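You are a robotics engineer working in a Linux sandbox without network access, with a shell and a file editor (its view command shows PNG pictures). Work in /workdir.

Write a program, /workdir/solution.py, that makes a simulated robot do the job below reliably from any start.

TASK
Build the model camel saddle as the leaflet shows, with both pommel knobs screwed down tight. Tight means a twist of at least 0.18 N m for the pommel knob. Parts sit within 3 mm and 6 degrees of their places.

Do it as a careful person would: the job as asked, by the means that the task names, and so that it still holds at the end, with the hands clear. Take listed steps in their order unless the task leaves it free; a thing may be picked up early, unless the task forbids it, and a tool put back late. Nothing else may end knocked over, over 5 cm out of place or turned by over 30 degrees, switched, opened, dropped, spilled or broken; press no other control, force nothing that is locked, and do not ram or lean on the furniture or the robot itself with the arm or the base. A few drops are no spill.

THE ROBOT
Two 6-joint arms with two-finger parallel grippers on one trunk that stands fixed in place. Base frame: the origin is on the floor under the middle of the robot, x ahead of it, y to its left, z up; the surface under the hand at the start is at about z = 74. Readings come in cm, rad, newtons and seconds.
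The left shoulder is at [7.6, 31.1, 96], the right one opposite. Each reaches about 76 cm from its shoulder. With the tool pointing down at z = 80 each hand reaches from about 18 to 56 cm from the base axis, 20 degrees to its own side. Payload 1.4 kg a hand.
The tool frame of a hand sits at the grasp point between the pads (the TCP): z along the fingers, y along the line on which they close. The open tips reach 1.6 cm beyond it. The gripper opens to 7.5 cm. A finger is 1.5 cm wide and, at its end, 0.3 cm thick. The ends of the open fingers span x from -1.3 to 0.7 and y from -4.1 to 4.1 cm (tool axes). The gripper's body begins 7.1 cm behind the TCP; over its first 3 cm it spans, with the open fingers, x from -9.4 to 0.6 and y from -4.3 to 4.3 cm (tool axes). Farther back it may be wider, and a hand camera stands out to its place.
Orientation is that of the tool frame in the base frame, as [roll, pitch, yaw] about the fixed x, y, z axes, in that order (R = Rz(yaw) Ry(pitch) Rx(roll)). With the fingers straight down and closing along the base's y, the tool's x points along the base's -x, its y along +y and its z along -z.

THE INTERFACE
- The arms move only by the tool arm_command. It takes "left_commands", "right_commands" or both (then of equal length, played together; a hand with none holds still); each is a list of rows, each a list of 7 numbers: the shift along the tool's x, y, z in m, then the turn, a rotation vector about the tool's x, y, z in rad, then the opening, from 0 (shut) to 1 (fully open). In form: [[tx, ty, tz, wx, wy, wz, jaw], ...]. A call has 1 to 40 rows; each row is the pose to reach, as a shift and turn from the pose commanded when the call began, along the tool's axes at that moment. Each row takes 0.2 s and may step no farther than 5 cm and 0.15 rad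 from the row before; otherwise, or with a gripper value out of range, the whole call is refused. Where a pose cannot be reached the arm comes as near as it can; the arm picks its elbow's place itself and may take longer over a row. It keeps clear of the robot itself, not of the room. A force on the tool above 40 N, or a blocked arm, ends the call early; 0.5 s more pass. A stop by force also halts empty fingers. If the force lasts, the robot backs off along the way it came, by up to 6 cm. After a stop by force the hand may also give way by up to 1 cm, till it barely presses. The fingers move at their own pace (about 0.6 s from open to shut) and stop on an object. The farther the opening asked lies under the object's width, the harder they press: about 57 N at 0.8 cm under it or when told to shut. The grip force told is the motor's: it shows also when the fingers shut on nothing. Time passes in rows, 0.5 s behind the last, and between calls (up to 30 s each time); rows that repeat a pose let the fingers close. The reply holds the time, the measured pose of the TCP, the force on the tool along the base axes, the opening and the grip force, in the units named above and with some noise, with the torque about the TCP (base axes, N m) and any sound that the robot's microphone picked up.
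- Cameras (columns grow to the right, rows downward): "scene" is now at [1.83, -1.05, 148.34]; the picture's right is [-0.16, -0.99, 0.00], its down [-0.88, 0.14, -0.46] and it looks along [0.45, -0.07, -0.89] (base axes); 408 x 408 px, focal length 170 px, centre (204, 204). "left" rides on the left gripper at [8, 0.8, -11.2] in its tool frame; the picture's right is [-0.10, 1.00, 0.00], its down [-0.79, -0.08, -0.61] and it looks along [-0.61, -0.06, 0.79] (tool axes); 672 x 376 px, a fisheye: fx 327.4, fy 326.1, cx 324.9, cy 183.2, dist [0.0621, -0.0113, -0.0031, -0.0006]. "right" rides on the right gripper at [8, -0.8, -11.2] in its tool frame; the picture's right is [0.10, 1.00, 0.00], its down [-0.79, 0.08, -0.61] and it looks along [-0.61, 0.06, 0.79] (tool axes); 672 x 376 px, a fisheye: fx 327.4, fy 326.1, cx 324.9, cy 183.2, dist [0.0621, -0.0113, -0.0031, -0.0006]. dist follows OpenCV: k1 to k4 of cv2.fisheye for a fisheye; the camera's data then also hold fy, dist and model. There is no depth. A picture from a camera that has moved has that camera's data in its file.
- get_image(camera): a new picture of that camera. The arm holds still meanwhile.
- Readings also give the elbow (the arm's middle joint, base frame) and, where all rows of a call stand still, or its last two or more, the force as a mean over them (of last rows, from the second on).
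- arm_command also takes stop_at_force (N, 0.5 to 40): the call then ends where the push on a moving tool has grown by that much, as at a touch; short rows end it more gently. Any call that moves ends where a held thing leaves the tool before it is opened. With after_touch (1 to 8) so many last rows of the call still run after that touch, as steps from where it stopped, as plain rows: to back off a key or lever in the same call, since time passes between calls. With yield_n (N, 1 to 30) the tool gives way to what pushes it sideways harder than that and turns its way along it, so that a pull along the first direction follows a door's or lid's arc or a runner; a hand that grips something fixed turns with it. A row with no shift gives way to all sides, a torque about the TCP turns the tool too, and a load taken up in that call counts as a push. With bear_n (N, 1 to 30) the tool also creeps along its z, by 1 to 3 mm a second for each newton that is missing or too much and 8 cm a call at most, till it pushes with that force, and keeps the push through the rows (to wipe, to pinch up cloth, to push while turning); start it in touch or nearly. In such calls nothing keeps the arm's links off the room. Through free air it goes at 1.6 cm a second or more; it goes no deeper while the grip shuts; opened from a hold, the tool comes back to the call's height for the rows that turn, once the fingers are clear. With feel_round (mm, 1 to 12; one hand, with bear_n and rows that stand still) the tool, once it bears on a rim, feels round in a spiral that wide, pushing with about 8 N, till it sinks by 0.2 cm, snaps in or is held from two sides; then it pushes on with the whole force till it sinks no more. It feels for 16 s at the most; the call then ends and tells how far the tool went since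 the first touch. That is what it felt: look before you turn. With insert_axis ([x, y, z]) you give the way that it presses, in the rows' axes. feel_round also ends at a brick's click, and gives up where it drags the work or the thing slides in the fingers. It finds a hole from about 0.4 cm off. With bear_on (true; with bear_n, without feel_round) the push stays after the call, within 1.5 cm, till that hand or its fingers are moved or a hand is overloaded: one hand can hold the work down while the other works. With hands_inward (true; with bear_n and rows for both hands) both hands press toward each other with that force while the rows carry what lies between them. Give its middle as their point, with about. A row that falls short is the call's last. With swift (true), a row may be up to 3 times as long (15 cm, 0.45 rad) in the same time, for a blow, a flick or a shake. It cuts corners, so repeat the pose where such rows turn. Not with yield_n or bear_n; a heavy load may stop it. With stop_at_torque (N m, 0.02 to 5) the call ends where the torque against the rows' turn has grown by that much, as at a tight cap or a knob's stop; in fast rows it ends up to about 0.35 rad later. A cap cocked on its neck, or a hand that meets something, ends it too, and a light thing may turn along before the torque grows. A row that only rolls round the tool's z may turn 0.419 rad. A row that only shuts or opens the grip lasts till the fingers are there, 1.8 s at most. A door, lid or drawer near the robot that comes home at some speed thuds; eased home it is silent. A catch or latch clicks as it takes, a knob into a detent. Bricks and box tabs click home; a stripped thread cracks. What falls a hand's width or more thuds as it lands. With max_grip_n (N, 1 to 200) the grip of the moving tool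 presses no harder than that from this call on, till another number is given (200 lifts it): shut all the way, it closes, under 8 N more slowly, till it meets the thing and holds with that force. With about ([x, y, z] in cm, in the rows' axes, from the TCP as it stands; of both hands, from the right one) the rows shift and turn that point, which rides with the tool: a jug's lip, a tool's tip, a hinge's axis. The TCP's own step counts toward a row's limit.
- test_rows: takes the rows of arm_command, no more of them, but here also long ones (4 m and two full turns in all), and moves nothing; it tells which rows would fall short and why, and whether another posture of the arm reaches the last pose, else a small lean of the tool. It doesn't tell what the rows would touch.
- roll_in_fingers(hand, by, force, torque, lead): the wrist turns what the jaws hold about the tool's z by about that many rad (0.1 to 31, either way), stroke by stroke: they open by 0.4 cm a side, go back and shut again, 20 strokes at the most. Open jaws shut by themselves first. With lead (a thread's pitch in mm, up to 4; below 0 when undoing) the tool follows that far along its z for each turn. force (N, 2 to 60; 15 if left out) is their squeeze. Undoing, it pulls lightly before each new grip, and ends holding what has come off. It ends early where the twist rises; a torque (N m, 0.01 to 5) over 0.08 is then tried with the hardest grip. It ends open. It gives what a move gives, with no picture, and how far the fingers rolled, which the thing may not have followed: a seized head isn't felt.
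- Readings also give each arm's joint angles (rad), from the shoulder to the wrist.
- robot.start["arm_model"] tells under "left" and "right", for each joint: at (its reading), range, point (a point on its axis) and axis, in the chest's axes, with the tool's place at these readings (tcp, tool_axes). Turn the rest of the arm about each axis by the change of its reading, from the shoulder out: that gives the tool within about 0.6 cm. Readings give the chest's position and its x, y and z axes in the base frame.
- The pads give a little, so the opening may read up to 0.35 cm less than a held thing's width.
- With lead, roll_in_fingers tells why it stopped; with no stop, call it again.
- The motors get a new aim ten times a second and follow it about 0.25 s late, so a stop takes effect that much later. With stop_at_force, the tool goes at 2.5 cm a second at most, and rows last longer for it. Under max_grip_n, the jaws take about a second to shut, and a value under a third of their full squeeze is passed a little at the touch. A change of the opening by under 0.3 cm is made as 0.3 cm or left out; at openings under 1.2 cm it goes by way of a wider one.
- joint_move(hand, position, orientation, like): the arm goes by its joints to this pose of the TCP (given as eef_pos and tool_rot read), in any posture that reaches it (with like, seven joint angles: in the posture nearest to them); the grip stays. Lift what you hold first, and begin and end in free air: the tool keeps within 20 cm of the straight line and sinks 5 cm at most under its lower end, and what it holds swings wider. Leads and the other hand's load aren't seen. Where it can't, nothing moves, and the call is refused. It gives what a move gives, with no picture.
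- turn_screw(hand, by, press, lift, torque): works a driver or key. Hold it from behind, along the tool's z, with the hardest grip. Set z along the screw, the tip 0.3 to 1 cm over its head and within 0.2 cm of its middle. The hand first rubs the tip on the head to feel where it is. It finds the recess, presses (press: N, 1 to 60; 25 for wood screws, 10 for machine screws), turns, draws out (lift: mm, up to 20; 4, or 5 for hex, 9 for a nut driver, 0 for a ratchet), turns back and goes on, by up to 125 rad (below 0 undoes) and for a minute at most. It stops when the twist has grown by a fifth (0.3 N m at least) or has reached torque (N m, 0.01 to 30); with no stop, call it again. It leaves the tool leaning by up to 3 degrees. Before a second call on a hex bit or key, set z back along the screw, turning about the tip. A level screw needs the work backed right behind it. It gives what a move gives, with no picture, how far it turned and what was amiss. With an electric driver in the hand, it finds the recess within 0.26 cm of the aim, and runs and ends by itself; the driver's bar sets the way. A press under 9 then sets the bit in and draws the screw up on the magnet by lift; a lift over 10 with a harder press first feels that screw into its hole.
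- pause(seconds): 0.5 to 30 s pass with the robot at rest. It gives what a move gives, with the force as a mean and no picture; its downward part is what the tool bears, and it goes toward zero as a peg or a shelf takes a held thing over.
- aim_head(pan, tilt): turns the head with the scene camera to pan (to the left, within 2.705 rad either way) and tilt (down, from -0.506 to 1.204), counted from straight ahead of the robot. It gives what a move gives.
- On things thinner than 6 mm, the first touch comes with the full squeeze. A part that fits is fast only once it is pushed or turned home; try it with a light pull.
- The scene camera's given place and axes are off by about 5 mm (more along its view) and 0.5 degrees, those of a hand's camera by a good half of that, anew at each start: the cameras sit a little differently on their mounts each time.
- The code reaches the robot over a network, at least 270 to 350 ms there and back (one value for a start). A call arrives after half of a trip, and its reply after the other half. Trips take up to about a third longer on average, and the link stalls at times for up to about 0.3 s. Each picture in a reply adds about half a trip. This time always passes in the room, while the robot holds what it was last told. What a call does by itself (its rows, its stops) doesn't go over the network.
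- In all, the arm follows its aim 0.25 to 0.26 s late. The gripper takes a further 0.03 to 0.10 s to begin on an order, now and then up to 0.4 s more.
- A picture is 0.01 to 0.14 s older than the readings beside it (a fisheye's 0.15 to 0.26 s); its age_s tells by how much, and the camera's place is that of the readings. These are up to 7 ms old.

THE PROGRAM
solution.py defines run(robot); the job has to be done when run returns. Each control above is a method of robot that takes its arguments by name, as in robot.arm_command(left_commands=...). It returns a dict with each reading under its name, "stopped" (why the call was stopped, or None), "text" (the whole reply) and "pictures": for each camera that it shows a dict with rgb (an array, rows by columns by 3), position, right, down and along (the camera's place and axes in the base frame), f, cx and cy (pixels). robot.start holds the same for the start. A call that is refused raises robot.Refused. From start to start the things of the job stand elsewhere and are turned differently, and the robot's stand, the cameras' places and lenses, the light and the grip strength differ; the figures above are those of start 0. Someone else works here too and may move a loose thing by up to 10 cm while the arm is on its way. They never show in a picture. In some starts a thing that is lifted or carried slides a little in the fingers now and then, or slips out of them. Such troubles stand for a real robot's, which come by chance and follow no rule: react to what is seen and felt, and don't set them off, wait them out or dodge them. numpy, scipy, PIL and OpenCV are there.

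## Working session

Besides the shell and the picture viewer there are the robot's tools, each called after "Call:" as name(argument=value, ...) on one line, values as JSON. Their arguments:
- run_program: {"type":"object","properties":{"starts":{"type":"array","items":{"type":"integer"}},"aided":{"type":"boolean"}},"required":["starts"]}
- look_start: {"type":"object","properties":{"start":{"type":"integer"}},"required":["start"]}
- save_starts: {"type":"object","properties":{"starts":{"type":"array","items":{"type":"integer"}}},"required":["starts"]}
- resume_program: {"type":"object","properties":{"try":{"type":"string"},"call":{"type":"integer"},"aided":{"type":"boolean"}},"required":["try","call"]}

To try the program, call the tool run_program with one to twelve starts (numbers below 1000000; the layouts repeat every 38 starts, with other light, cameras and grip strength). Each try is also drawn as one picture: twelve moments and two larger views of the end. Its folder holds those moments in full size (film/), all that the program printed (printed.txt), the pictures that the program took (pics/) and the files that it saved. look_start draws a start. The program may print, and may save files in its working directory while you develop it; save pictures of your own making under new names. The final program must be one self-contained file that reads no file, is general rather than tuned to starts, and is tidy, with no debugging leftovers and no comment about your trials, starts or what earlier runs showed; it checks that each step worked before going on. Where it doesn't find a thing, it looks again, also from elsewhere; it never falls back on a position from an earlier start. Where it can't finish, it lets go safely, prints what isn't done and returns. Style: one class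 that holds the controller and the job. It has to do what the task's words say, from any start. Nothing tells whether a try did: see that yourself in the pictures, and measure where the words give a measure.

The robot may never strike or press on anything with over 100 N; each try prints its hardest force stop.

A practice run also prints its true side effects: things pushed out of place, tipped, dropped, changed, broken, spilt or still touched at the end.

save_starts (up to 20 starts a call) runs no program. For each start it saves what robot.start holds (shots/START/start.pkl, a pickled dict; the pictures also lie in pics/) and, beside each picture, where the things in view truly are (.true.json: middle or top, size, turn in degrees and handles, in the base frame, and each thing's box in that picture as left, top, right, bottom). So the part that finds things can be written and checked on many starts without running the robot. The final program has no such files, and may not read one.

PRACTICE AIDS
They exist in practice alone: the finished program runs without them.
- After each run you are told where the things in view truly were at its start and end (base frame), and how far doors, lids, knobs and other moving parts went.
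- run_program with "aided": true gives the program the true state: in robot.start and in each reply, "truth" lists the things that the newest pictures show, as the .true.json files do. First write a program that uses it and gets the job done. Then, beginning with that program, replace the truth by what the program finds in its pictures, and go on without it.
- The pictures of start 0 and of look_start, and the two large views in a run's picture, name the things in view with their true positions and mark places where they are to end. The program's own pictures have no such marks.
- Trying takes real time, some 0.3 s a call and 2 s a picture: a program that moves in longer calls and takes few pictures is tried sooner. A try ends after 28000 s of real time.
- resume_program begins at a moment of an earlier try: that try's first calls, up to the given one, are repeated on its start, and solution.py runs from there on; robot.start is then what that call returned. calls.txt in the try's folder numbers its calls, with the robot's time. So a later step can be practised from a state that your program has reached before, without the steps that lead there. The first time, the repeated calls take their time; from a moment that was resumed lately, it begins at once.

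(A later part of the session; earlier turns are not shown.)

```bash
cd /workdir && sed -n 1,470p src/7_job.py
```

```text
# ---------------------------------------------------------------- the job

# The tool's true pose differs from its reading by a shift and a turn in the axes before the last joint.
# Their sigmas: for a constant, for a slope along each joint and for a part that holds only nearby.
USUAL_JOINTS = np.array([0, 0.5, 1.6, 1.0, 0, 0])
ERROR_SIGMA = np.ravel([[0.35, 0.35, 0.55] + [rad(2.2)] * 3, [0.35, 0.7, 0.35] + [rad(0.7)] * 3]
                       + [[0.35] * 3 + [rad(0.7)] * 3] * 4 + [[0.15] * 3 + [rad(0.7)] * 3, [0.12] * 3 + [rad(0.25)] * 3])
BACKLASH = np.array([0.08] * 3 + [rad(0.15)] * 3)
FRICTION = rad([0.08, 0.42, 0.22, 0.32, 0.12, 0.12])
MOST_SAG = rad([0.8, 1.5, 1.7, 1.7, 1.2, 1.0])
PARKED = np.array([1.2, 0, 1.7, 1.2, 0, 0])
MIN_SLACK = 0.06
MIN_ROOM = 0.4
PICK_RISE = 3.2
THREAD, LEAD, TIGHT = 0.62, 0.1, 0.26
TRIES = np.array([[0, 0, 0], [0, 0, 0], [0.25, 0, 0], [-0.25, 0, 0], [0, 0.2, 0], [0, -0.2, 0], [0.5, 0, 0], [-0.5, 0, 0]])
ASTRAY, SIGHT = 14.0, 52.0
MOST_TROUBLES = 8
FOOTPRINT = box([0, 0, 10], [25, 15.2, 20])


class SaddleBuilder:
    """Moves the arms by what the cameras show and builds the saddle step by step."""

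    def __init__(self, robot):
        self.robot = robot
        self.random = np.random.default_rng(0)
        self.arms = [Record(name=name, side=side, jaw=1.0, load=None, hold=None, errand=None, calibrated=False,
                            errors=0 * ERROR_SIGMA, spread=np.diag(ERROR_SIGMA ** 2), seen_at=USUAL_JOINTS,
                            sag=np.zeros(6), lens=make_view(robot.start["pictures"][name]))
                     for name, side in (("left", 1), ("right", -1))]
        self.note(robot.start)
        for arm in self.arms:
            arm.aim, arm.mount = arm.read, inv(arm.read) @ arm.lens.T
        self.table = None
        self.troubles = 0
        self.things = []
        self.add(LEAFLET)
        self.frame = self.add(FRAME)
        for sort, content, places in RACKS:
            rack = self.add(sort)
            for local in places:
                self.add(content, rack, local)
        for sort in (SEAT, KNOB, KNOB, COLLAR, COLLAR):
            self.add(sort)

    # ------------------------------------------------------------ readings and plain moves

    def note(self, reply):
        for arm in self.arms:
            R = Rotation.from_euler("xyz", reply[arm.name + "_tool_rot"]).as_matrix()
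            arm.read = pose(reply[arm.name + "_eef_pos"], R)
            arm.width = reply[arm.name + "_width"]
        return reply

    def error_terms(self, arm, joints):
        nearness = np.exp(-(norm(joints - arm.seen_at, axis=-1, keepdims=True) / 0.6) ** 2)
        return np.concatenate([np.ones_like(nearness), joints - USUAL_JOINTS, nearness], -1)

    def error_at(self, arm, read):
        """The true pose of the tool in the axes of its reading, for one or many readings."""
        joints = joints_of(arm.side, read)
        error = self.error_terms(arm, joints) @ arm.errors.reshape(-1, 6)
        roll = poses_of(0, joints[..., 5:] * UP)
        return roll @ poses_of(error[..., :3], error[..., 3:]) @ np.swapaxes(roll, -1, -2)

    def tool(self, arm):
        return arm.read @ self.error_at(arm, arm.read)

    def as_read(self, arm, T, rounds=3):
        """What the readings tell when the tool truly is at T."""
        read = T
        for _ in range(rounds):
            read = T @ inv(self.error_at(arm, read))
        return read

    def joints(self, arm, T=None, rounds=3):
        """The joints' readings now, or with the tool at T."""
        return joints_of(arm.side, arm.read if T is None else self.as_read(arm, T, rounds))

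    def send(self, arm, path, touch=False):
        """Plays a path of joint readings. The command leads each joint by its sag and by its friction."""
        start = self.joints(arm)
        lead, commands = joints_of(arm.side, arm.aim) - start, []
        for before, joints in zip([start, start, *path], [start, *path]):
            lead = np.clip(lead + 4 * (joints - before), arm.sag - FRICTION, arm.sag + FRICTION)
            commands.append(tool_of(arm.side, joints + lead))
        for first in range(0, len(commands), 20):
            chunk = commands[first:first + 20]
            rows = [[*(untwist(inv(arm.aim) @ T) * [0.01, 0.01, 0.01, 1, 1, 1]), arm.jaw] for T in chunk]
            reply = self.note(self.robot.arm_command(**{arm.name + "_commands": rows}))
            arm.aim = chunk[-1]
            if reply["stopped"]:
                arm.aim, arm.sag = arm.read, np.zeros(6)
                raise RuntimeError("the arm was stopped: " + str(reply["stopped"]))
        if not touch:
            lead += path[-1] - self.joints(arm)
            arm.sag = np.clip(np.clip(arm.sag, lead - FRICTION, lead + FRICTION), -MOST_SAG, MOST_SAG)
        return reply

    def glide(self, arm, T, step=1.5, touch=False):
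        """One straight move of the tool to T, with time to settle."""
        goal = self.as_read(arm, T)
        distance, angle = gap(arm.read, goal)
        count = int(max(distance / step, angle / 0.09)) + 1
        poses = np.array([between(arm.read, goal, min(i / count, 1)) for i in range(1, count + 4)])
        return self.send(arm, joints_of(arm.side, poses), touch)

    def move(self, arm, T, step=1.5):
        """A straight move through free air, repeated where it falls short."""
        for _ in range(3):
            self.glide(arm, T, step)
            distance, angle = gap(self.tool(arm), T)
            if distance + 6 * angle < 0.6:
                return
            if distance > 2:
                break
        raise RuntimeError("the hand does not get to its place")

    def set_jaw(self, arm, width):
        arm.jaw = float(np.clip(width / FULL_OPENING, 0, 1))
        self.send(arm, [self.joints(arm)] * 2, touch=True)

    # ------------------------------------------------------------ what is where

    def add(self, sort, base=None, local=np.eye(4)):
        """A thing that is yet to be found. `lost` tells how far from its last place a thing may be."""
        self.things.append(Record(tag=object(), kind=sort, T=raised(local, -999), base=base, doubt=1.0,
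                                  lost=0.0 if base else np.inf, home=None, tight=False))
        return self.things[-1]

    def group(self, thing):
        """The thing and all that it carries."""
        return [thing] + [part for other in self.things if other.base is thing for part in self.group(other)]

    def root(self, thing):
        return self.root(thing.base) if thing.base else thing

    def standing(self):
        """The things that stand on the table."""
        held = [arm.load for arm in self.arms]
        return [thing for thing in self.things
                if not (thing.base or thing.lost or thing in held or thing.kind is LEAFLET)]

    def shift(self, thing, T):
        motion = T @ inv(thing.T)
        for member in self.group(thing):
            member.T = motion @ member.T

    def follow_loads(self):
        for arm in self.arms:
            if arm.load:
                self.shift(arm.load, self.tool(arm) @ arm.hold)

    def bodies(self, without=()):
        """The (shape, pose) of the things whose place is known."""
        self.follow_loads()
        return [(thing.kind.form, thing.T) for thing in self.things if not (thing in without or self.root(thing).lost)]

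    def hand(self, arm):
        load = [(part.kind.form, arm.hold @ inv(arm.load.T) @ part.T) for part in self.carried(arm)]
        return hand_solids(arm.width if arm.load else max(arm.width, arm.jaw * FULL_OPENING), load)

    def carried(self, arm):
        return self.group(arm.load) if arm.load else []

    def cloud(self, without=()):
        """Points on all that is in the way; lost things count where they were last."""
        self.follow_loads()
        return np.vstack([BEAM] + [apply(thing.T, thing.kind.form.cloud) for thing in self.things if thing not in without])

    # ------------------------------------------------------------ looking

    def picture(self, camera):
        return make_view(self.robot.get_image(camera=camera)["pictures"][camera])

    def scene_view(self, pan, tilt):
        self.note(self.robot.aim_head(pan=pan, tilt=tilt))
        view = self.picture("scene")
        view.blind = hidden_by_robot(view, [(arm.side, self.joints(arm)) for arm in self.arms])
        view.arm = None
        return view

    def hand_view(self, arm):
        """A new picture from the hand, with the camera where the arm is believed to hold it."""
        view = self.picture(arm.name)
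        joints = self.joints(arm)
        fade = np.r_[np.ones(len(ERROR_SIGMA) - 6), self.error_terms(arm, joints)[-1] * np.ones(6)]
        arm.errors = arm.errors * fade
        arm.spread = arm.spread * np.outer(fade, fade) + np.diag((1 - fade ** 2) * ERROR_SIGMA ** 2)
        arm.spread[-6:, -6:] += np.diag(BACKLASH ** 2)
        arm.seen_at = joints
        view.T = self.tool(arm) @ arm.mount
        view.blind = hidden_by_hand(view, arm.mount, arm.width)
        view.arm = arm
        return view

    def camera_span(self, arm):
        """Six directions in which the arm's errors may lie: how they move the camera and change the errors."""
        terms = np.kron(self.error_terms(arm, arm.seen_at), np.eye(6))
        root = np.linalg.cholesky(terms @ arm.spread @ terms.T)
        return adjoint(inv(arm.mount) @ pose(R=rz(arm.seen_at[5]))) @ root, arm.spread @ terms.T @ inv(root).T

    def match(self, view, things, search=0.0):
        """Fits loose things, with what they carry, and the arm's errors to a hand picture.

        Notes for each whether it was seen: None where too little of it is in view.
        """
        arm = view.arm
        camera, gain = self.camera_span(arm)
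        parts = [part for thing in things for part in self.group(thing)]
        blocks = [camera] + [freedom(0.04, 0.04, 0, 0, 0, 0.004) if part.base else
                             freedom(part.doubt, part.doubt, 0, 0, 0, part.doubt / 12) for part in parts]
        ends = np.cumsum([block.shape[1] for block in blocks])
        camera, *spans = [np.pad(block, ((0, 0), (end - block.shape[1], ends[-1] - end)))
                          for block, end in zip(blocks, ends)]
        for part, span in zip(parts, spans):
            span[5] *= not part.kind.round
            if part.base:
                span += adjoint(inv(part.T) @ part.base.T) @ spans[parts.index(part.base)]
        movers = [(part.kind.form, part.T, span) for part, span in zip(parts, spans)]
        others = self.bodies(parts)
        reaches = (12, 6, 3, 2) if search else (6, 3, 2)
        fits = [fit_edges(view, movers, camera, others, reaches)]
        if search and fits[0].amount > 8 and fits[0].worst < 0.6:
            main = int(np.argmax(np.trace(fits[0].amounts, axis1=1, axis2=2)))
            for motion in search_edges(view, [mover[:2] for mover in movers], main, search, (-0.07, 0.0, 0.07), others):
                start = state_for(view, movers[main], camera, motion)
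                fits.append(fit_edges(view, movers, camera, others, reaches, start))
        fit = max(fits, key=lambda f: f.share + f.worst - f.cost / 300 - (f.amount < 0.5 * fits[0].amount))
        self.last_fit = fit
        for thing in things:
            own = [self.root(part) is thing for part in parts]
            found = thing.found = tally(fit.hits[own], fit.amounts[own])
            thing.seen = None if found.amount < (8 if thing.kind.round else 40) else bool(
                found.share > 0.47 and found.worst > 0.38)
        good = [thing for thing in things if thing.seen]
        if good and any(thing.seen is False for thing in things):
            self.match(view, good, search)
        elif good:
            arm.errors = arm.errors + gain @ fit.state[:6]
            arm.spread = arm.spread - gain @ (np.eye(6) - fit.spread[:6, :6]) @ gain.T
            view.T = self.tool(arm) @ arm.mount
            for part, T in zip(parts, fit.poses):
                if self.root(part).seen:
                    part.T, part.doubt = T, 0.12

    def look(self, arm, thing, search=0.0):
        """Corrects the arm and the things in view by a picture, and makes sure that the thing is there."""
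        view = self.hand_view(arm)
        root = self.root(thing)
        self.match(view, self.standing(), search)
        if root.seen is False:
            root.doubt = 1.0
            self.match(view, [root], 2.5)
        if root.seen is False:
            root.lost = ASTRAY
            raise RuntimeError(f"the {root.kind.name} is not where it was")
        view.seen = root.seen
        return view

    def measure_hold(self, view):
        """Measures how the load sits between the pads: much as it was taken, or else as it has slid since."""
        arm, thing = view.arm, view.arm.load
        members = self.carried(arm)
        others = self.bodies(members)
        tool = self.tool(arm)
        down = np.r_[tool[2, :3], 0, 0, 0]
        sways = (0,) if thing.kind.round else (-0.07, 0, 0.07)

        def fitted(hold, sink, sway, reaches):
            span = freedom(0.05, 0.04, 0.05, 0.004, 0.004 if thing.kind.round else sway, 0.02 if thing.kind is ARCH else 0.006)
            span = np.c_[span, sink * down]
            poses = [tool @ hold @ inv(thing.T) @ part.T for part in members]
            movers = [(part.kind.form, T, adjoint(inv(T) @ tool) @ span) for part, T in zip(members, poses)]
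            return fit_edges(view, movers, 0 * span, others, reaches)

        fit = fitted(arm.taken, 0.1, 0.025, (5, 3, 2))
        if fit.share + fit.worst < arm.grade - 0.15 or fit.cost > 30:
            starts = [twist(np.array([0, 0, 0, 0, sway, 0]) - sink * down) @ arm.taken for sink in (0, 0.3, 0.7) for sway in sways]
            slid = max((fitted(start, 0.3, 0.05, (8, 5, 3, 2)) for start in starts),
                       key=lambda f: f.share + f.worst - f.cost / 200)
            if slid.share + slid.worst > fit.share + fit.worst + 0.25:
                fit, arm.taken = slid, inv(tool) @ slid.poses[0]
        self.last_fit = fit
        if fit.share < 0.3:
            raise RuntimeError(f"the {thing.kind.name} is not seen in the hand")
        arm.hold, arm.grade = inv(tool) @ fit.poses[0], fit.share + fit.worst

    # ------------------------------------------------------------ finding

    def spot(self, view, thing, radius):
        """Looks for a thing in a picture, within the radius of its last place."""
        members = self.group(thing)
        spots = spots_on(self.table, 0.8 if thing.kind.round else 1.5)
        spots = spots[norm(spots - thing.T[:3, 3], axis=1) < radius]
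        if thing.kind.round:
            spots = spots[norm(spots - view.T[:3, 3], axis=1) < SIGHT + 4]
        T = find(view, [(part.kind, inv(thing.T) @ part.T) for part in members], spots, self.bodies(members))
        if T is not None:
            self.shift(thing, T)
            thing.lost, thing.doubt = 0.0, 1.0

    def vantages(self, arm):
        """Free poses of the empty hand, high over the table, at random: (joints, the view from there)."""
        hand, cloud = self.hand(arm), self.cloud()
        arm.lens.blind = hidden_by_hand(arm.lens, arm.mount, 0)
        for swing, out, pitch, yaw in self.random.uniform([-1.1, 18, -0.25, -0.6], [0.5, 48, 0.6, 0.6], (150, 4)):
            R = rz(swing * arm.side)
            tool = pose(shoulder_of(arm.side) + R @ [out, 0, 1], R @ rz(yaw) @ ry(-pitch) @ DOWN)
            joints = self.joints(arm, tool)
            if slack(joints) > 0.1 and self.room(arm, joints, hand, cloud, 5)[1] >= 5:
                yield joints, Record(**{**vars(arm.lens), "T": tool @ arm.mount})

    def in_sight(self, view, points):
        """Which of the points the view shows well, together with what is round them."""
        eye = view.T[:3, 3]
        around = points[:, None] + 2.5 * np.vstack([np.eye(3), -np.eye(3)])
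        seen = usable(view, pixels_of(view, around)).all(1) & (norm(points - eye, axis=1) < SIGHT)
        seen[seen] = first_hit(eye, points[seen], [(Record(solids=[form.hull]), T) for form, T in self.bodies()]) > 1
        return seen

    def overview(self, arms, points):
        """A picture from the hand that can see most of the points, or None if none can see any."""
        options = [(self.in_sight(view, points).sum(), arm, joints) for arm in arms for joints, view in self.vantages(arm)]
        count, arm, joints = max(options, key=lambda option: option[0], default=(0, None, None))
        if not count:
            return None
        self.park(self.arms[arm.side > 0])
        self.set_jaw(arm, 0)
        self.travel(arm, joints)
        view = self.hand_view(arm)
        self.match(view, self.standing(), 6)
        return view

    def calibrate(self, arm):
        """Finds how the camera sits on the hand, by the fingers' outline against the table; then the arm's errors."""
        outline = apply(inv(arm.mount), np.vstack([apply(T, FINGER.P[FINGER.length > 0][::9]) for T in finger_poses(6)]))

        def bare(view):
            rays = outline @ view.T[:3, :3].T
            ends = view.T[:3, 3] + rays * (TABLE - view.T[2, 3]) / np.minimum(rays[:, 2:], -0.1)
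            return np.mean((depth_in(self.table, ends) > 3) & (first_hit(view.T[:3, 3], ends, self.bodies()) > 1))

        self.park(self.arms[arm.side > 0])
        self.travel(arm, max(self.vantages(arm), key=lambda vantage: bare(vantage[1]))[0])
        mount, span = arm.mount, freedom(0.17, 0.2, 0.35, 0.004, 0.004, 0.004)
        for width, reaches in ((FULL_OPENING, (14, 8, 4, 2)), (4.5, (6, 3, 2))):
            self.set_jaw(arm, width)
            view = self.picture(arm.name)
            view.T = mount
            fit = fit_edges(view, [(FINGER, T, 0 * span) for T in finger_poses(arm.width)], span, reaches=reaches)
            self.last_fit = fit
            if fit.worst < 0.45:
                raise RuntimeError("the fingers are not seen well")
            mount, span = fit.camera, span @ np.linalg.cholesky(fit.spread)
        arm.mount = mount
        marks = [apply(thing.T, ring(3, 8, sides=5)) for thing in self.standing() if not thing.kind.round]
        if not (marks and self.overview([arm], np.vstack(marks)) and any(thing.seen for thing in self.standing())):
            raise RuntimeError("the hand's camera does not find the things that the head's has seen")
        arm.calibrated = True

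    def views(self):
        """Ever more pictures to find things in: from the hands as they are, from the head, from the hands moved about."""
        for arm in self.arms:
            if arm.calibrated and not self.parked(arm):
                view = self.hand_view(arm)
                self.match(view, self.standing(), 2.5)
                yield view
        for pan, tilt in ((0, 0.95), (0.4, 1.0), (-0.4, 0.85)):
            if any(thing.lost and not thing.kind.round for thing in self.things):
                for arm in self.arms:
                    self.park(arm)
                view = self.scene_view(pan, tilt)
                self.table = self.table or find_table(view)
                yield view
        for arm in self.arms:
            if not arm.calibrated:
                self.calibrate(arm)
        unseen = spots_on(self.table, 3) + 1.5 * UP
        while True:
            near = [norm(unseen - thing.T[:3, 3], axis=1) < thing.lost for thing in self.missing()]
            unseen = unseen[np.any(near, 0)]
            view = self.overview([arm for arm in self.arms if not arm.load], unseen)
            if not view:
                return
            seen = self.in_sight(view, unseen)
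            yield view
            if not seen.any():
                return
            unseen = unseen[~seen]

    def missing(self):
        return [thing for thing in self.things if thing.lost and thing.kind is not LEAFLET]

    def survey(self):
        """Finds all things whose place is not known. Where that fails, the next search takes in the whole table."""
        for view in self.views():
            for thing in self.things:
                if thing.lost and (view.arm or not thing.kind.round):
                    self.spot(view, thing, thing.lost)
            if not self.missing():
                return
        for thing in self.missing():
            thing.lost = np.inf
        raise RuntimeError("not found: " + ", ".join(thing.kind.name for thing in self.missing()))

    # ------------------------------------------------------------ planning

    def reach_cost(self, arm, tools, rise, least=MIN_SLACK):
        """For tool poses with a straight way up by `rise`: 0 with joints to spare, infinite out of reach."""
        spare = np.inf
        for height in (-0.3, rise):
            joints = self.joints(arm, raised(tools, height), 1)
            spare = np.minimum(spare, slack(joints))
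        return np.where(spare > least, 4 * np.maximum(0.3 - spare, 0) + 0.1 * np.abs(joints[..., 5]), np.inf)

    def best_turn(self, arm, sort, T, grasp, rise, cloud, caution=1.0):
        """Of the ways to hold a thing at T that look alike: (cost, the tool in the thing's axes)."""
        holds = sort.turns @ grasp
        costs = self.reach_cost(arm, T @ holds, rise, caution * MIN_SLACK)
        hand = hand_solids(self.opening(sort))
        best = (np.inf, None)
        for i in np.argsort(costs):
            if costs[i] >= best[0]:
                break
            room = 1.5
            for height in np.arange(0, rise + 1, 1.5):
                tool = raised(T @ holds[i], min(height, rise))
                room = clearance(links_of(arm.side, joints_of(arm.side, tool))[0], tool, hand, cloud, room)
            if room > caution * MIN_ROOM and costs[i] + 1.5 - room < best[0]:
                best = (costs[i] + 1.5 - room, holds[i])
        return best

    @staticmethod
    def opening(sort):
        return min(sort.width + 2.4, FULL_OPENING)

    def plan(self, thing, targets, upright=False, source=None):
        """The best arm and grasp to take a thing to one of the targets, or None."""
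        sort = thing.kind
        source = thing.T if source is None else source
        around = self.cloud(self.group(thing))
        own = np.vstack([apply(inv(thing.T) @ part.T, part.kind.form.cloud) for part in self.group(thing)])
        best = Record(cost=np.inf)
        for cost, grasp in sort.grasps[:1] if upright else sort.grasps:
            cost += self.random.random() * max(self.troubles - 1, 0)
            for arm in self.arms:
                if arm.load or cost >= best.cost:
                    continue
                first, take = self.best_turn(arm, sort, source, grasp, PICK_RISE, np.vstack([around, apply(source, own)]))
                for target in targets:
                    if cost + first < best.cost:
                        rise = sort.clear + 1 if target[2, 3] > TABLE + 0.5 else 2.5
                        second, give = self.best_turn(arm, sort, target, grasp, rise,
                                                      np.vstack([around, apply(target, own)]))
                        second += self.turning_cost(arm, target) if upright else 0
                        if cost + first + second < best.cost:
                            best = Record(cost=cost + first + second, arm=arm, thing=thing, take=take,
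                                          target=target @ give @ inv(take))
        return best if best.cost < np.inf else None

    def routes(self, start, goal):
        """Corner lists from start to goal: the straight way, then ever longer detours, mostly upward."""
        routes = []
        for size in np.linspace(0.1, 1, 120):
            corners = [end + size * (self.random.normal(0, 0.22, 6) + [0, -0.6 * self.random.random(), 0, 0, 0, 0])
                       for end in (start, goal)]
            if self.random.random() < 0.4:
                corners = [np.mean(corners, 0)]
```

```bash
cd /workdir && sed -n 470,920p src/7_job.py
```

```text
                corners = [np.mean(corners, 0)]
            if slack(np.array(corners)).min() > 0.1:
                routes.append([start, *corners, goal])
        return [[start, goal]] + sorted(routes, key=lambda r: norm(np.diff(r, axis=0) * [2, 2, 2, 1, 1, 0.5], axis=1).sum())

    def room(self, arm, joints, hand, cloud, enough):
        """The tool's place at these readings, and the arm's distance from the cloud."""
        links, R = links_of(arm.side, joints)
        read = pose(links[2] + R @ HAND, R)
        tool = read @ self.error_at(arm, read)
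        return tool[:3, 3], clearance(links, tool, hand, cloud, enough)

    def travel(self, arm, goal):
        """Takes the arm to the joint angles by a way that keeps clear of everything known."""
        other = self.arms[arm.side > 0]
        start, hand = self.joints(arm), self.hand(arm)
        cloud = np.vstack([self.cloud(self.carried(arm)), arm_cloud(other.side, self.joints(other), self.hand(other))])
        ends = [self.room(arm, joints, hand, cloud, 5) for joints in (start, goal)]
        if ends[1][1] < 0.2 or slack(goal) < 0:
            raise RuntimeError("the hand's goal is blocked or out of reach")

        def free(joints, margin):
            place, room = self.room(arm, joints, hand, cloud, margin)
            return room >= min(margin, *(least - 0.2 + 0.05 * margin * norm(place - end) for end, least in ends))

        routes = self.routes(start, goal)
        for margin in (5, 2.5, 1.2):
            for corners in routes:
                if all(free(joints, margin) for joints in corners[1:-1]) and all(
                        free(joints, margin) for joints in self.random.permutation(joint_path(arm.side, corners, 1.5, 0.1))):
                    return self.send(arm, joint_path(arm.side, corners, 3, 0.1) + [goal, goal])
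        raise RuntimeError("there is no free way for the arm")

    def parked(self, arm):
        return norm(self.joints(arm) - PARKED * [arm.side, 1, 1, 1, 1, 1]) < 0.2

    def park(self, arm):
        if not self.parked(arm):
            self.travel(arm, PARKED * [arm.side, 1, 1, 1, 1, 1])

    def approach(self, arm, thing, goal):
        """Brings the hand to goal(), near the thing, after a look at it from a safe distance."""
        self.park(self.arms[arm.side > 0])
        hand, cloud = self.hand(arm), self.cloud(self.carried(arm))
        back = unit(goal()[:3, 0] * [1, 1, 0])
        stands = []
        for up in (0, 2, 4, 6):
            for away in (-3, 0, 3, 6, 9):
                joints = self.joints(arm, pose(up * UP + away * back) @ goal())
                if slack(joints) > 0.03:
                    stands.append((self.room(arm, joints, hand, cloud, 4)[1] + 0.1 * up - 0.12 * abs(away - 3), joints))
        if not stands:
            raise RuntimeError(f"the {thing.kind.name} is out of reach")
        self.travel(arm, max(stands, key=lambda stand: stand[0])[1])
        for other in self.standing():
            other.doubt = max(other.doubt, 0.3)
        view = self.look(arm, thing, search=2.5)
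        for other in self.standing():
            if other.seen is False:
                self.spot(view, other, ASTRAY)
        if arm.load:
            self.measure_hold(view)
        self.travel(arm, self.joints(arm, goal()))
        return self.look(arm, thing, search=1.5)

    # ------------------------------------------------------------ handling

    def come_down(self, arm, thing, goal, heights, within, lever=0.0):
        """Goes down by steps over goal(), which follows the thing as it is seen.

        Joints that keep their direction lag steadily, so each step makes up for the miss of the last.
        At the end the point `lever` under the tool is within the given distance of its line.
        """
        for i, height in enumerate([*heights, *[heights[-1]] * 4]):
            self.glide(arm, raised(goal(), height), 0.5)
            view = self.look(arm, thing)
            if not view.seen:
                raise RuntimeError(f"the {thing.kind.name} is not in view")
            if arm.load and i < len(heights):
                self.measure_hold(view)
            point = goal()[:3, 3] + (height - lever) * UP
            miss = apply(self.tool(arm) @ inv(raised(goal(), height)), point) - point
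            if i >= len(heights) - 1 and norm(miss * [1, 1, 0.4]) + 4 * gap(self.tool(arm), goal())[1] < within:
                break

    def grip(self, arm, thing, take):
        """Shuts the fingers on a thing, with the tool at `take` in its axes."""
        self.set_jaw(arm, self.opening(thing.kind))
        self.approach(arm, thing, lambda: raised(thing.T @ take, PICK_RISE))
        self.come_down(arm, thing, lambda: thing.T @ take, (PICK_RISE - 0.7, 1.2, 0.4, 0), 0.15)
        self.shut_on(arm, thing.kind)

    def shut_on(self, arm, sort):
        self.set_jaw(arm, 0)
        if abs(arm.width - sort.width) > 0.4:
            raise RuntimeError(f"the fingers missed the {sort.name}")

    def pick(self, plan, errand=None):
        """Lifts a thing, which is then to be fitted, or to be stood at the pose `errand`."""
        arm, thing, take = plan.arm, plan.thing, plan.take
        self.grip(arm, thing, take)
        slip = untwist(inv(take) @ inv(thing.T) @ self.tool(arm)) * [1, 0, 1, 0, 1, thing.kind is ARCH]
        if thing.base:
            thing.home = (thing.base, inv(thing.base.T) @ thing.T)
        arm.load, arm.errand, thing.base = thing, errand, None
        arm.hold = arm.taken = inv(take @ twist(slip))
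        arm.grade, arm.troubles_before = 1.3, self.troubles
        self.move(arm, raised(self.tool(arm), PICK_RISE), 0.7)
        self.measure_hold(self.hand_view(arm))

    def let_go(self, arm, base, rise):
        thing = arm.load
        self.follow_loads()
        arm.load, thing.base = None, base
        self.set_jaw(arm, self.opening(thing.kind))
        self.move(arm, raised(self.tool(arm), rise))

    def set_down(self, arm, target):
        """Stands the load on the table."""
        thing = arm.load
        self.travel(arm, self.joints(arm, raised(target @ inv(arm.hold), 2.5)))
        view = self.hand_view(arm)
        self.match(view, self.standing(), 1.5)
        self.measure_hold(view)
        self.move(arm, raised(target @ inv(arm.hold), 0.8))
        self.glide(arm, raised(target @ inv(arm.hold), -0.4), 0.25, touch=True)
        self.let_go(arm, None, PICK_RISE)
        self.shift(thing, target)
        thing.doubt = 0.6
        self.look(arm, thing, search=1.5)

    def insert(self, arm, base, local):
        """Fits the load at the pose `local` in the axes of `base`."""
        thing, sort = arm.load, arm.load.kind
        aside = np.zeros(3)

        def goal():
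            return base.T @ local @ pose(aside) @ inv(arm.hold)

        def lower(height, step):
            """Goes down and tells how high above its seat the load has stayed."""
            self.glide(arm, raised(goal(), height), step, touch=True)
            self.measure_hold(self.look(arm, base))
            return (self.tool(arm) @ arm.hold - base.T @ local)[2, 3]

        def enters():
            if sort is KNOB:
                self.glide(arm, raised(goal(), THREAD - 0.4), 0.15, touch=True)
                return (self.tool(arm) - goal())[2, 3] < THREAD + 0.12 or self.thread_holds(arm, base)
            return lower(sort.entry - 1.3, 0.2) < sort.entry - 0.6 and any(lower(-0.6, 0.3) < 0.45 for _ in range(2))

        if sort is KNOB:
            local = local @ pose(R=rz(self.widest_sweep(arm, goal())[0]))
        top = max(sort.clear + 1, sort.entry + 2.2)
        self.measure_hold(self.approach(arm, base, lambda: raised(goal(), top)))
        for aside in TRIES:
            self.come_down(arm, base, goal, sort.entry + np.array([1.8, 1.1, 0.65, 0.3]), 0.13, inv(arm.hold)[2, 3])
            if enters():
                break
            self.move(arm, raised(self.tool(arm), goal()[2, 3] + top - self.tool(arm)[2, 3]), 0.7)
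        else:
            raise RuntimeError(f"the {sort.name} does not go in")
        if sort is KNOB:
            arm.load, thing.base, thing.T = None, self.frame, raised(base.T @ local, THREAD)
            return self.screw(arm, thing, inv(arm.hold))
        self.let_go(arm, self.root(base), PICK_RISE + 1)
        thing.T = base.T @ local
        self.check_seat(self.look(arm, base), thing)

    def check_seat(self, view, thing):
        """A part that stands proud of its seat counts as loose again."""
        fit = fit_one(view, thing.kind.form, thing.T, freedom(0.03, 0.03, 0.5, 0, 0, 0), self.bodies([thing]), (12, 6, 3, 2))
        self.last_fit = fit
        if fit.share > 0.4 and (fit.poses[0] - thing.T)[2, 3] > 0.45:
            thing.T, thing.base = fit.poses[0], None
            raise RuntimeError(f"the {thing.kind.name} is not seated")

    def post_under(self, T):
        return min((part for part in self.group(self.frame) if part.kind is ARCH), key=lambda arch: norm((arch.T - T)[:2, 3]))

    def reach_with_load(self, arm, target, rise):
        """(cost, the load's pose) for the best way to bring the load, as it is held, to the target."""
        sort = arm.load.kind
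        cloud = np.vstack([self.cloud(self.carried(arm)), apply(target, sort.form.cloud)])
        cost, give = self.best_turn(arm, sort, target, inv(arm.taken), rise, cloud, 0.2)
        return cost, None if give is None else target @ give @ arm.taken

    def deliver(self, arm):
        """Fits the load in the free slot that is easiest to reach. Where that is not wanted or not possible, puts it away."""
        sort = arm.load.kind
        slots = [] if arm.errand is not None else self.free_slots(sort)
        if sort is KNOB:
            slots = [slot for slot in slots if self.sweeps(arm, self.frame.T @ slot @ KNOB.grasps[0][1])[1].max() > 0.7]
        cost, target = min((self.reach_with_load(arm, self.frame.T @ slot, sort.clear + 1) for slot in slots),
                           key=lambda option: option[0], default=(np.inf, None))
        if cost == np.inf or self.troubles > arm.troubles_before + 2:
            self.troubles += arm.errand is None
            return self.put_away(arm)
        base = self.post_under(target) if sort.round else self.frame
        local = inv(base.T) @ target
        if sort.round:
            local = pose(local[2, 3] * UP, rz(heading(local)))
        self.insert(arm, base, local)

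    def free_spots(self, thing, near):
        """Poses on the table with room round the thing, those nearest to a point first."""
        cloud, hull = self.cloud(self.group(thing)), thing.kind.form.hull
        spots = [pose(spot, rz(angle)) for spot in table_grid(4, (24, 54), (-44, 45))
                 for angle in ((0,) if thing.kind.round else rad([0, 45, 90, 135]))]
        for spot in sorted(spots, key=lambda T: norm(T[:3, 3] - near)):
            if depth_in(self.table, apply(spot, hull.corners)).min() > 2 and depth_in(hull, apply(inv(spot), cloud)).max() < -4:
                yield spot

    def put_away(self, arm):
        """Puts the load back in its rack, or stands it on the table: where its errand says, or else nearby."""
        thing = arm.load
        if thing.home:
            rack, local = thing.home
            target = self.reach_with_load(arm, rack.T @ local, PICK_RISE)[1]
            return self.insert(arm, rack, local if target is None else inv(rack.T) @ target)
        wanted = [] if arm.errand is None or self.troubles > arm.troubles_before + 1 else [arm.errand]
        for spot in chain(wanted, self.free_spots(thing, (thing.T if arm.errand is None else arm.errand)[:3, 3])):
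            target = self.reach_with_load(arm, spot, 2.5)[1]
            if target is not None:
                return self.set_down(arm, target)
        raise RuntimeError(f"there is no room to put the {thing.kind.name} down")

    # ------------------------------------------------------------ screwing

    def sweeps(self, arm, T):
        """For turns of the tool from T about the upright through it: how far it could then go on clockwise."""
        turns = -np.arange(64) * np.pi / 32
        joints = self.joints(arm, pose(T[:3, 3]) @ poses_of(0, turns[:, None] * UP) @ pose(R=T[:3, :3]))
        hand, cloud = hand_solids(self.opening(KNOB)), self.cloud(self.carried(arm) + self.group(self.frame))
        free = np.array([slack(q) > MIN_SLACK and self.room(arm, q, hand, cloud, 2)[1] > 1 for q in joints])
        return turns, np.array([np.argmin(np.roll(free, -i)) - 1 for i in range(64)]) * np.pi / 32

    def widest_sweep(self, arm, T):
        turns, lengths = self.sweeps(arm, T)
        if lengths.max() < 0.6:
            raise RuntimeError("the hand has no room to turn the knob")
        return turns[lengths.argmax()], lengths.max()

    def thread_holds(self, arm, post):
        """Tells by a light, short pull whether the knob has taken the thread: the post and its collar then come along."""
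        before = self.tool(arm)
        self.glide(arm, raised(before, 0.8), 0.2, touch=True)
        view, rise = self.hand_view(arm), (self.tool(arm) - before)[2, 3]
        parts = [part for part in self.group(self.frame) if norm((part.T - post.T)[:2, 3]) < 2]
        span = freedom(0.05, 0.05, 0.1, 0, 0, 0)
        stayed, lifted = (fit_edges(view, [(part.kind.form, raised(part.T, height), adjoint(inv(part.T) @ post.T) @ span)
                                           for part in parts], 0 * span, self.bodies(parts), (4, 3, 2)) for height in (0, rise))
        self.last_fit = (stayed, lifted, rise)
        if lifted.share > stayed.share:
            self.glide(arm, raised(before, -0.3), 0.2, touch=True)
        return lifted.share > stayed.share

    def turning_cost(self, arm, T):
        """For one or many poses of a knob on its stud: how short the strokes there would be."""
        free = np.isfinite(self.reach_cost(arm, T[..., None, :, :] @ KNOB.turns @ KNOB.grasps[0][1], PICK_RISE)).sum(-1)
        return np.where(free >= 5, 0.25 * (10 - free), np.inf)

    def stroke(self, arm, start, axis, idle, careful):
        """Turns the gripped knob clockwise about the point `axis` till it is tight or the wrist can go no farther.

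        The hand presses down, so that the frame does not turn along. `idle` collects the torques of the free thread.
        Returns the angle turned and the twist reached.
        """
        length = self.sweeps(arm, start)[1][0]
        angle = torque = 0.0
        while angle < length and torque < TIGHT:
            step = 0.1 if careful or torque > 0.08 else 0.4
            angles = np.minimum(angle + step * np.array([0, 0.2, 0.4, 0.6, 0.8, 1, 1, 1]), length)
            press = 0.6 + 3 * max(torque, 0.15 * careful)
            path = pose(axis - press * UP) @ poses_of(0, -angles[:, None] * UP) @ pose(-axis) @ start
            readings = [self.send(arm, self.joints(arm, path), touch=True)[arm.name + "_torque"][2]]
            usual = np.median(idle[:60])
            if readings[0] - usual > 0.05:
                readings += [self.robot.pause(seconds=0.5)[arm.name + "_torque"][2] for _ in range(3)]
            angle, torque = angles[-1], np.mean(readings) - usual
            careful &= angle < 0.5
            idle.append(readings[0])
        return angle, torque

    def screw(self, arm, knob, take):
        """Screws down the knob, gripped on its stud with the tool at `take`, till a fresh grip finds it tight at once."""
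        idle, total, torque = [0.0, 0.03, 0.06], 0.0, 0.0
        while total < 2 * THREAD / LEAD * 2 * np.pi:
            was_tight = torque >= TIGHT
            angle, torque = self.stroke(arm, knob.T @ take, knob.T[:3, 3], idle, torque > 0.08)
            total += max(angle, 0.5)
            knob.T[2, 3] = max(knob.T[2, 3] - angle * LEAD / (2 * np.pi), self.frame.T[2, 3] + KNOB_SEAT)
            knob.tight = was_tight and torque >= TIGHT and angle < 0.45
            self.glide(arm, raised(self.tool(arm), -0.1), touch=True)
            self.set_jaw(arm, self.opening(KNOB))
            if knob.tight:
                return self.move(arm, raised(self.tool(arm), PICK_RISE))
            take = pose(R=rz(heading(inv(knob.T) @ self.tool(arm) @ pose(R=DOWN)))) @ KNOB.grasps[0][1]
            back = wrap(self.widest_sweep(arm, knob.T @ take)[0] - np.pi + 0.5) + np.pi - 0.5
            turns = np.linspace(0, back, int(abs(back) / 0.09) + 2)
            self.send(arm, self.joints(arm, knob.T @ poses_of(0, turns[:, None] * UP) @ take))
            take = pose(R=rz(back)) @ take
            self.look(arm, knob, search=1.0)
            self.come_down(arm, knob, lambda: knob.T @ take, (0,), 0.15)
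            self.shut_on(arm, KNOB)
        raise RuntimeError("the knob does not get tight")

    def screw_on(self, knob):
        """Takes up the work on a knob that is on its stud but not yet tight."""
        take = KNOB.grasps[0][1]
        arm = max(self.arms, key=lambda arm: self.sweeps(arm, knob.T @ take)[1].max())
        take = pose(R=rz(self.widest_sweep(arm, knob.T @ take)[0])) @ take
        self.grip(arm, knob, take)
        self.screw(arm, knob, take)

    # ------------------------------------------------------------ the frame's place

    def free_slots(self, sort):
        fitted = [thing for thing in self.group(self.frame) if thing.kind is sort]
        return [slot for slot in SLOTS[sort.name]
                if all(norm((self.frame.T @ slot - thing.T)[:3, 3]) > 3 for thing in fitted)]

    def loose(self, sort):
        return [thing for thing in self.things if thing.kind is sort and self.root(thing) is not self.frame]

    def site_costs(self, sites):
        """How hard the steps still to do are to reach with the frame at each of the sites."""
        total = np.zeros(len(sites))
        cloud = self.cloud()
        for sort in STEPS:
            for thing, slot in zip(self.loose(sort), self.free_slots(sort)):
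                costs = np.full(len(sites), 20.0)
                for cost, grasp in sort.grasps[:1] if sort is KNOB else sort.grasps:
                    for arm in self.arms:
                        first = self.best_turn(arm, sort, thing.T, grasp, PICK_RISE, cloud)[0]
                        first = first if thing.base else min(first, 2)
                        if cost + first < 8:
                            tools = (sites @ slot)[:, None] @ sort.turns[::max(len(sort.turns) // 4, 1)] @ grasp
                            second = self.reach_cost(arm, tools, sort.clear + 1).min(1)
                            second += self.turning_cost(arm, sites @ slot) if sort is KNOB else 0
                            costs = np.minimum(costs, cost + first + second)
                total += costs
        return total

    def better_site(self):
        """A plan to move the frame to where the arms reach it well, or None if it stands so."""
        sites = np.array([self.frame.T] + [pose([x, y, TABLE], rz(rad(angle))) for x in range(28, 48, 2)
                                           for y in range(-27, 28, 3) for angle in range(0, 180, 15)])
        cloud = self.cloud(self.group(self.frame))
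        rooms = np.array([-depth_in(FOOTPRINT, apply(inv(site), cloud)).max() for site in sites])
        on_table = np.array([depth_in(self.table, apply(site, FOOTPRINT.corners)).min() > 1 for site in sites])
        possible = (rooms > 2) & on_table
        possible[0] = True
        sites, rooms = sites[possible], rooms[possible]
        costs = self.site_costs(sites) + 0.5 * np.maximum(5 - rooms, 0)
        costs[1:] += 1.5
        for i in np.argsort(costs)[:20]:
            plan = i and self.plan(self.frame, [sites[i]])
            if plan or not i:
                return plan or None
        return None

    # ------------------------------------------------------------ the job

    def fetch(self, sort):
        """Picks up the next part. If no arm can both take and fit it, it goes to a handier spot first."""
        targets = [self.frame.T @ slot for slot in self.free_slots(sort)]
        plans = [plan for plan in (self.plan(thing, targets, sort is KNOB) for thing in self.loose(sort)) if plan]
        if plans:
            return self.pick(min(plans, key=lambda plan: plan.cost))
        for thing in self.loose(sort):
            for spot in () if thing.base else self.free_spots(thing, (2 * thing.T + targets[0])[:3, 3] / 3):
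                onward = self.plan(thing, targets, sort is KNOB, spot)
                plan = onward and onward.cost < 3.5 + self.troubles and self.plan(thing, [spot])
                if plan:
                    return self.pick(plan, spot)
        raise RuntimeError(f"no arm can bring the {sort.name}")

    def undone(self):
        """What is still to do, in the leaflet's order."""
        knobs = [part for part in self.group(self.frame) if part.kind is KNOB and not part.tight]
        return [f"fit a {sort.name}" for sort in STEPS for _ in self.free_slots(sort)] + ["tighten a knob" for _ in knobs]

    def work(self):
        """Does whatever comes next."""
        if self.missing():
            return self.survey()
        for arm in self.arms:
            if arm.load:
                return self.deliver(arm)
        fitted = self.group(self.frame)[1:]
        for part in fitted:
            if part.kind is KNOB and not part.tight:
                return self.screw_on(part)
        plan = not fitted and self.better_site()
        if plan:
            return self.pick(plan, plan.target)
        return self.fetch(next(sort for sort in STEPS if self.free_slots(sort)))

    def retreat(self, arm):
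        """After a trouble: notes if the load has slipped out, lets go of all but a load, and rises clear."""
        thing = arm.load
        if thing and arm.width < thing.kind.width - 0.6:
            self.follow_loads()
            arm.load = None
            if thing.home:
                thing.base, thing.T = thing.home[0], thing.home[0].T @ thing.home[1]
            else:
                thing.T, thing.lost = pose([*thing.T[:2, 3], TABLE], rz(heading(thing.T))), ASTRAY
        if not arm.load and arm.jaw == 0 and arm.width > 0.3:
            self.set_jaw(arm, arm.width + 2.4)
        for _ in range(4):
            goal = raised(self.tool(arm), 2.5)
            room = self.room(arm, self.joints(arm), self.hand(arm), self.cloud(self.carried(arm)), 5)[1]
            if room >= 5 or slack(self.joints(arm, goal)) < 0:
                break
            self.glide(arm, goal, 0.7)

    def attempt(self, action, *arguments):
        """Tells whether the action went well; if not, the arms draw back."""
        try:
            action(*arguments)
            return True
        except (RuntimeError, self.robot.Refused) as trouble:
            print("trouble:", trouble)
            self.troubles += 1
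        if action != self.retreat:
            self.note(self.robot.pause(seconds=1))
            for arm in self.arms:
                self.attempt(self.retreat, arm)
        return False

    def build(self):
        fewest = len(self.undone())
        for _ in range(120):
            if not self.undone() or self.troubles > MOST_TROUBLES:
                break
            self.attempt(self.work)
            if len(self.undone()) < fewest:
                fewest, self.troubles = len(self.undone()), 0
        for arm in self.arms:
            for _ in range(3):
                if (not arm.load or self.attempt(self.put_away, arm)) and self.attempt(self.park, arm):
                    break
        print("not done: " + ", ".join(self.undone()) if self.undone() else "The saddle is built and both knobs are tight.")


def run(robot):
    SaddleBuilder(robot).build()
```

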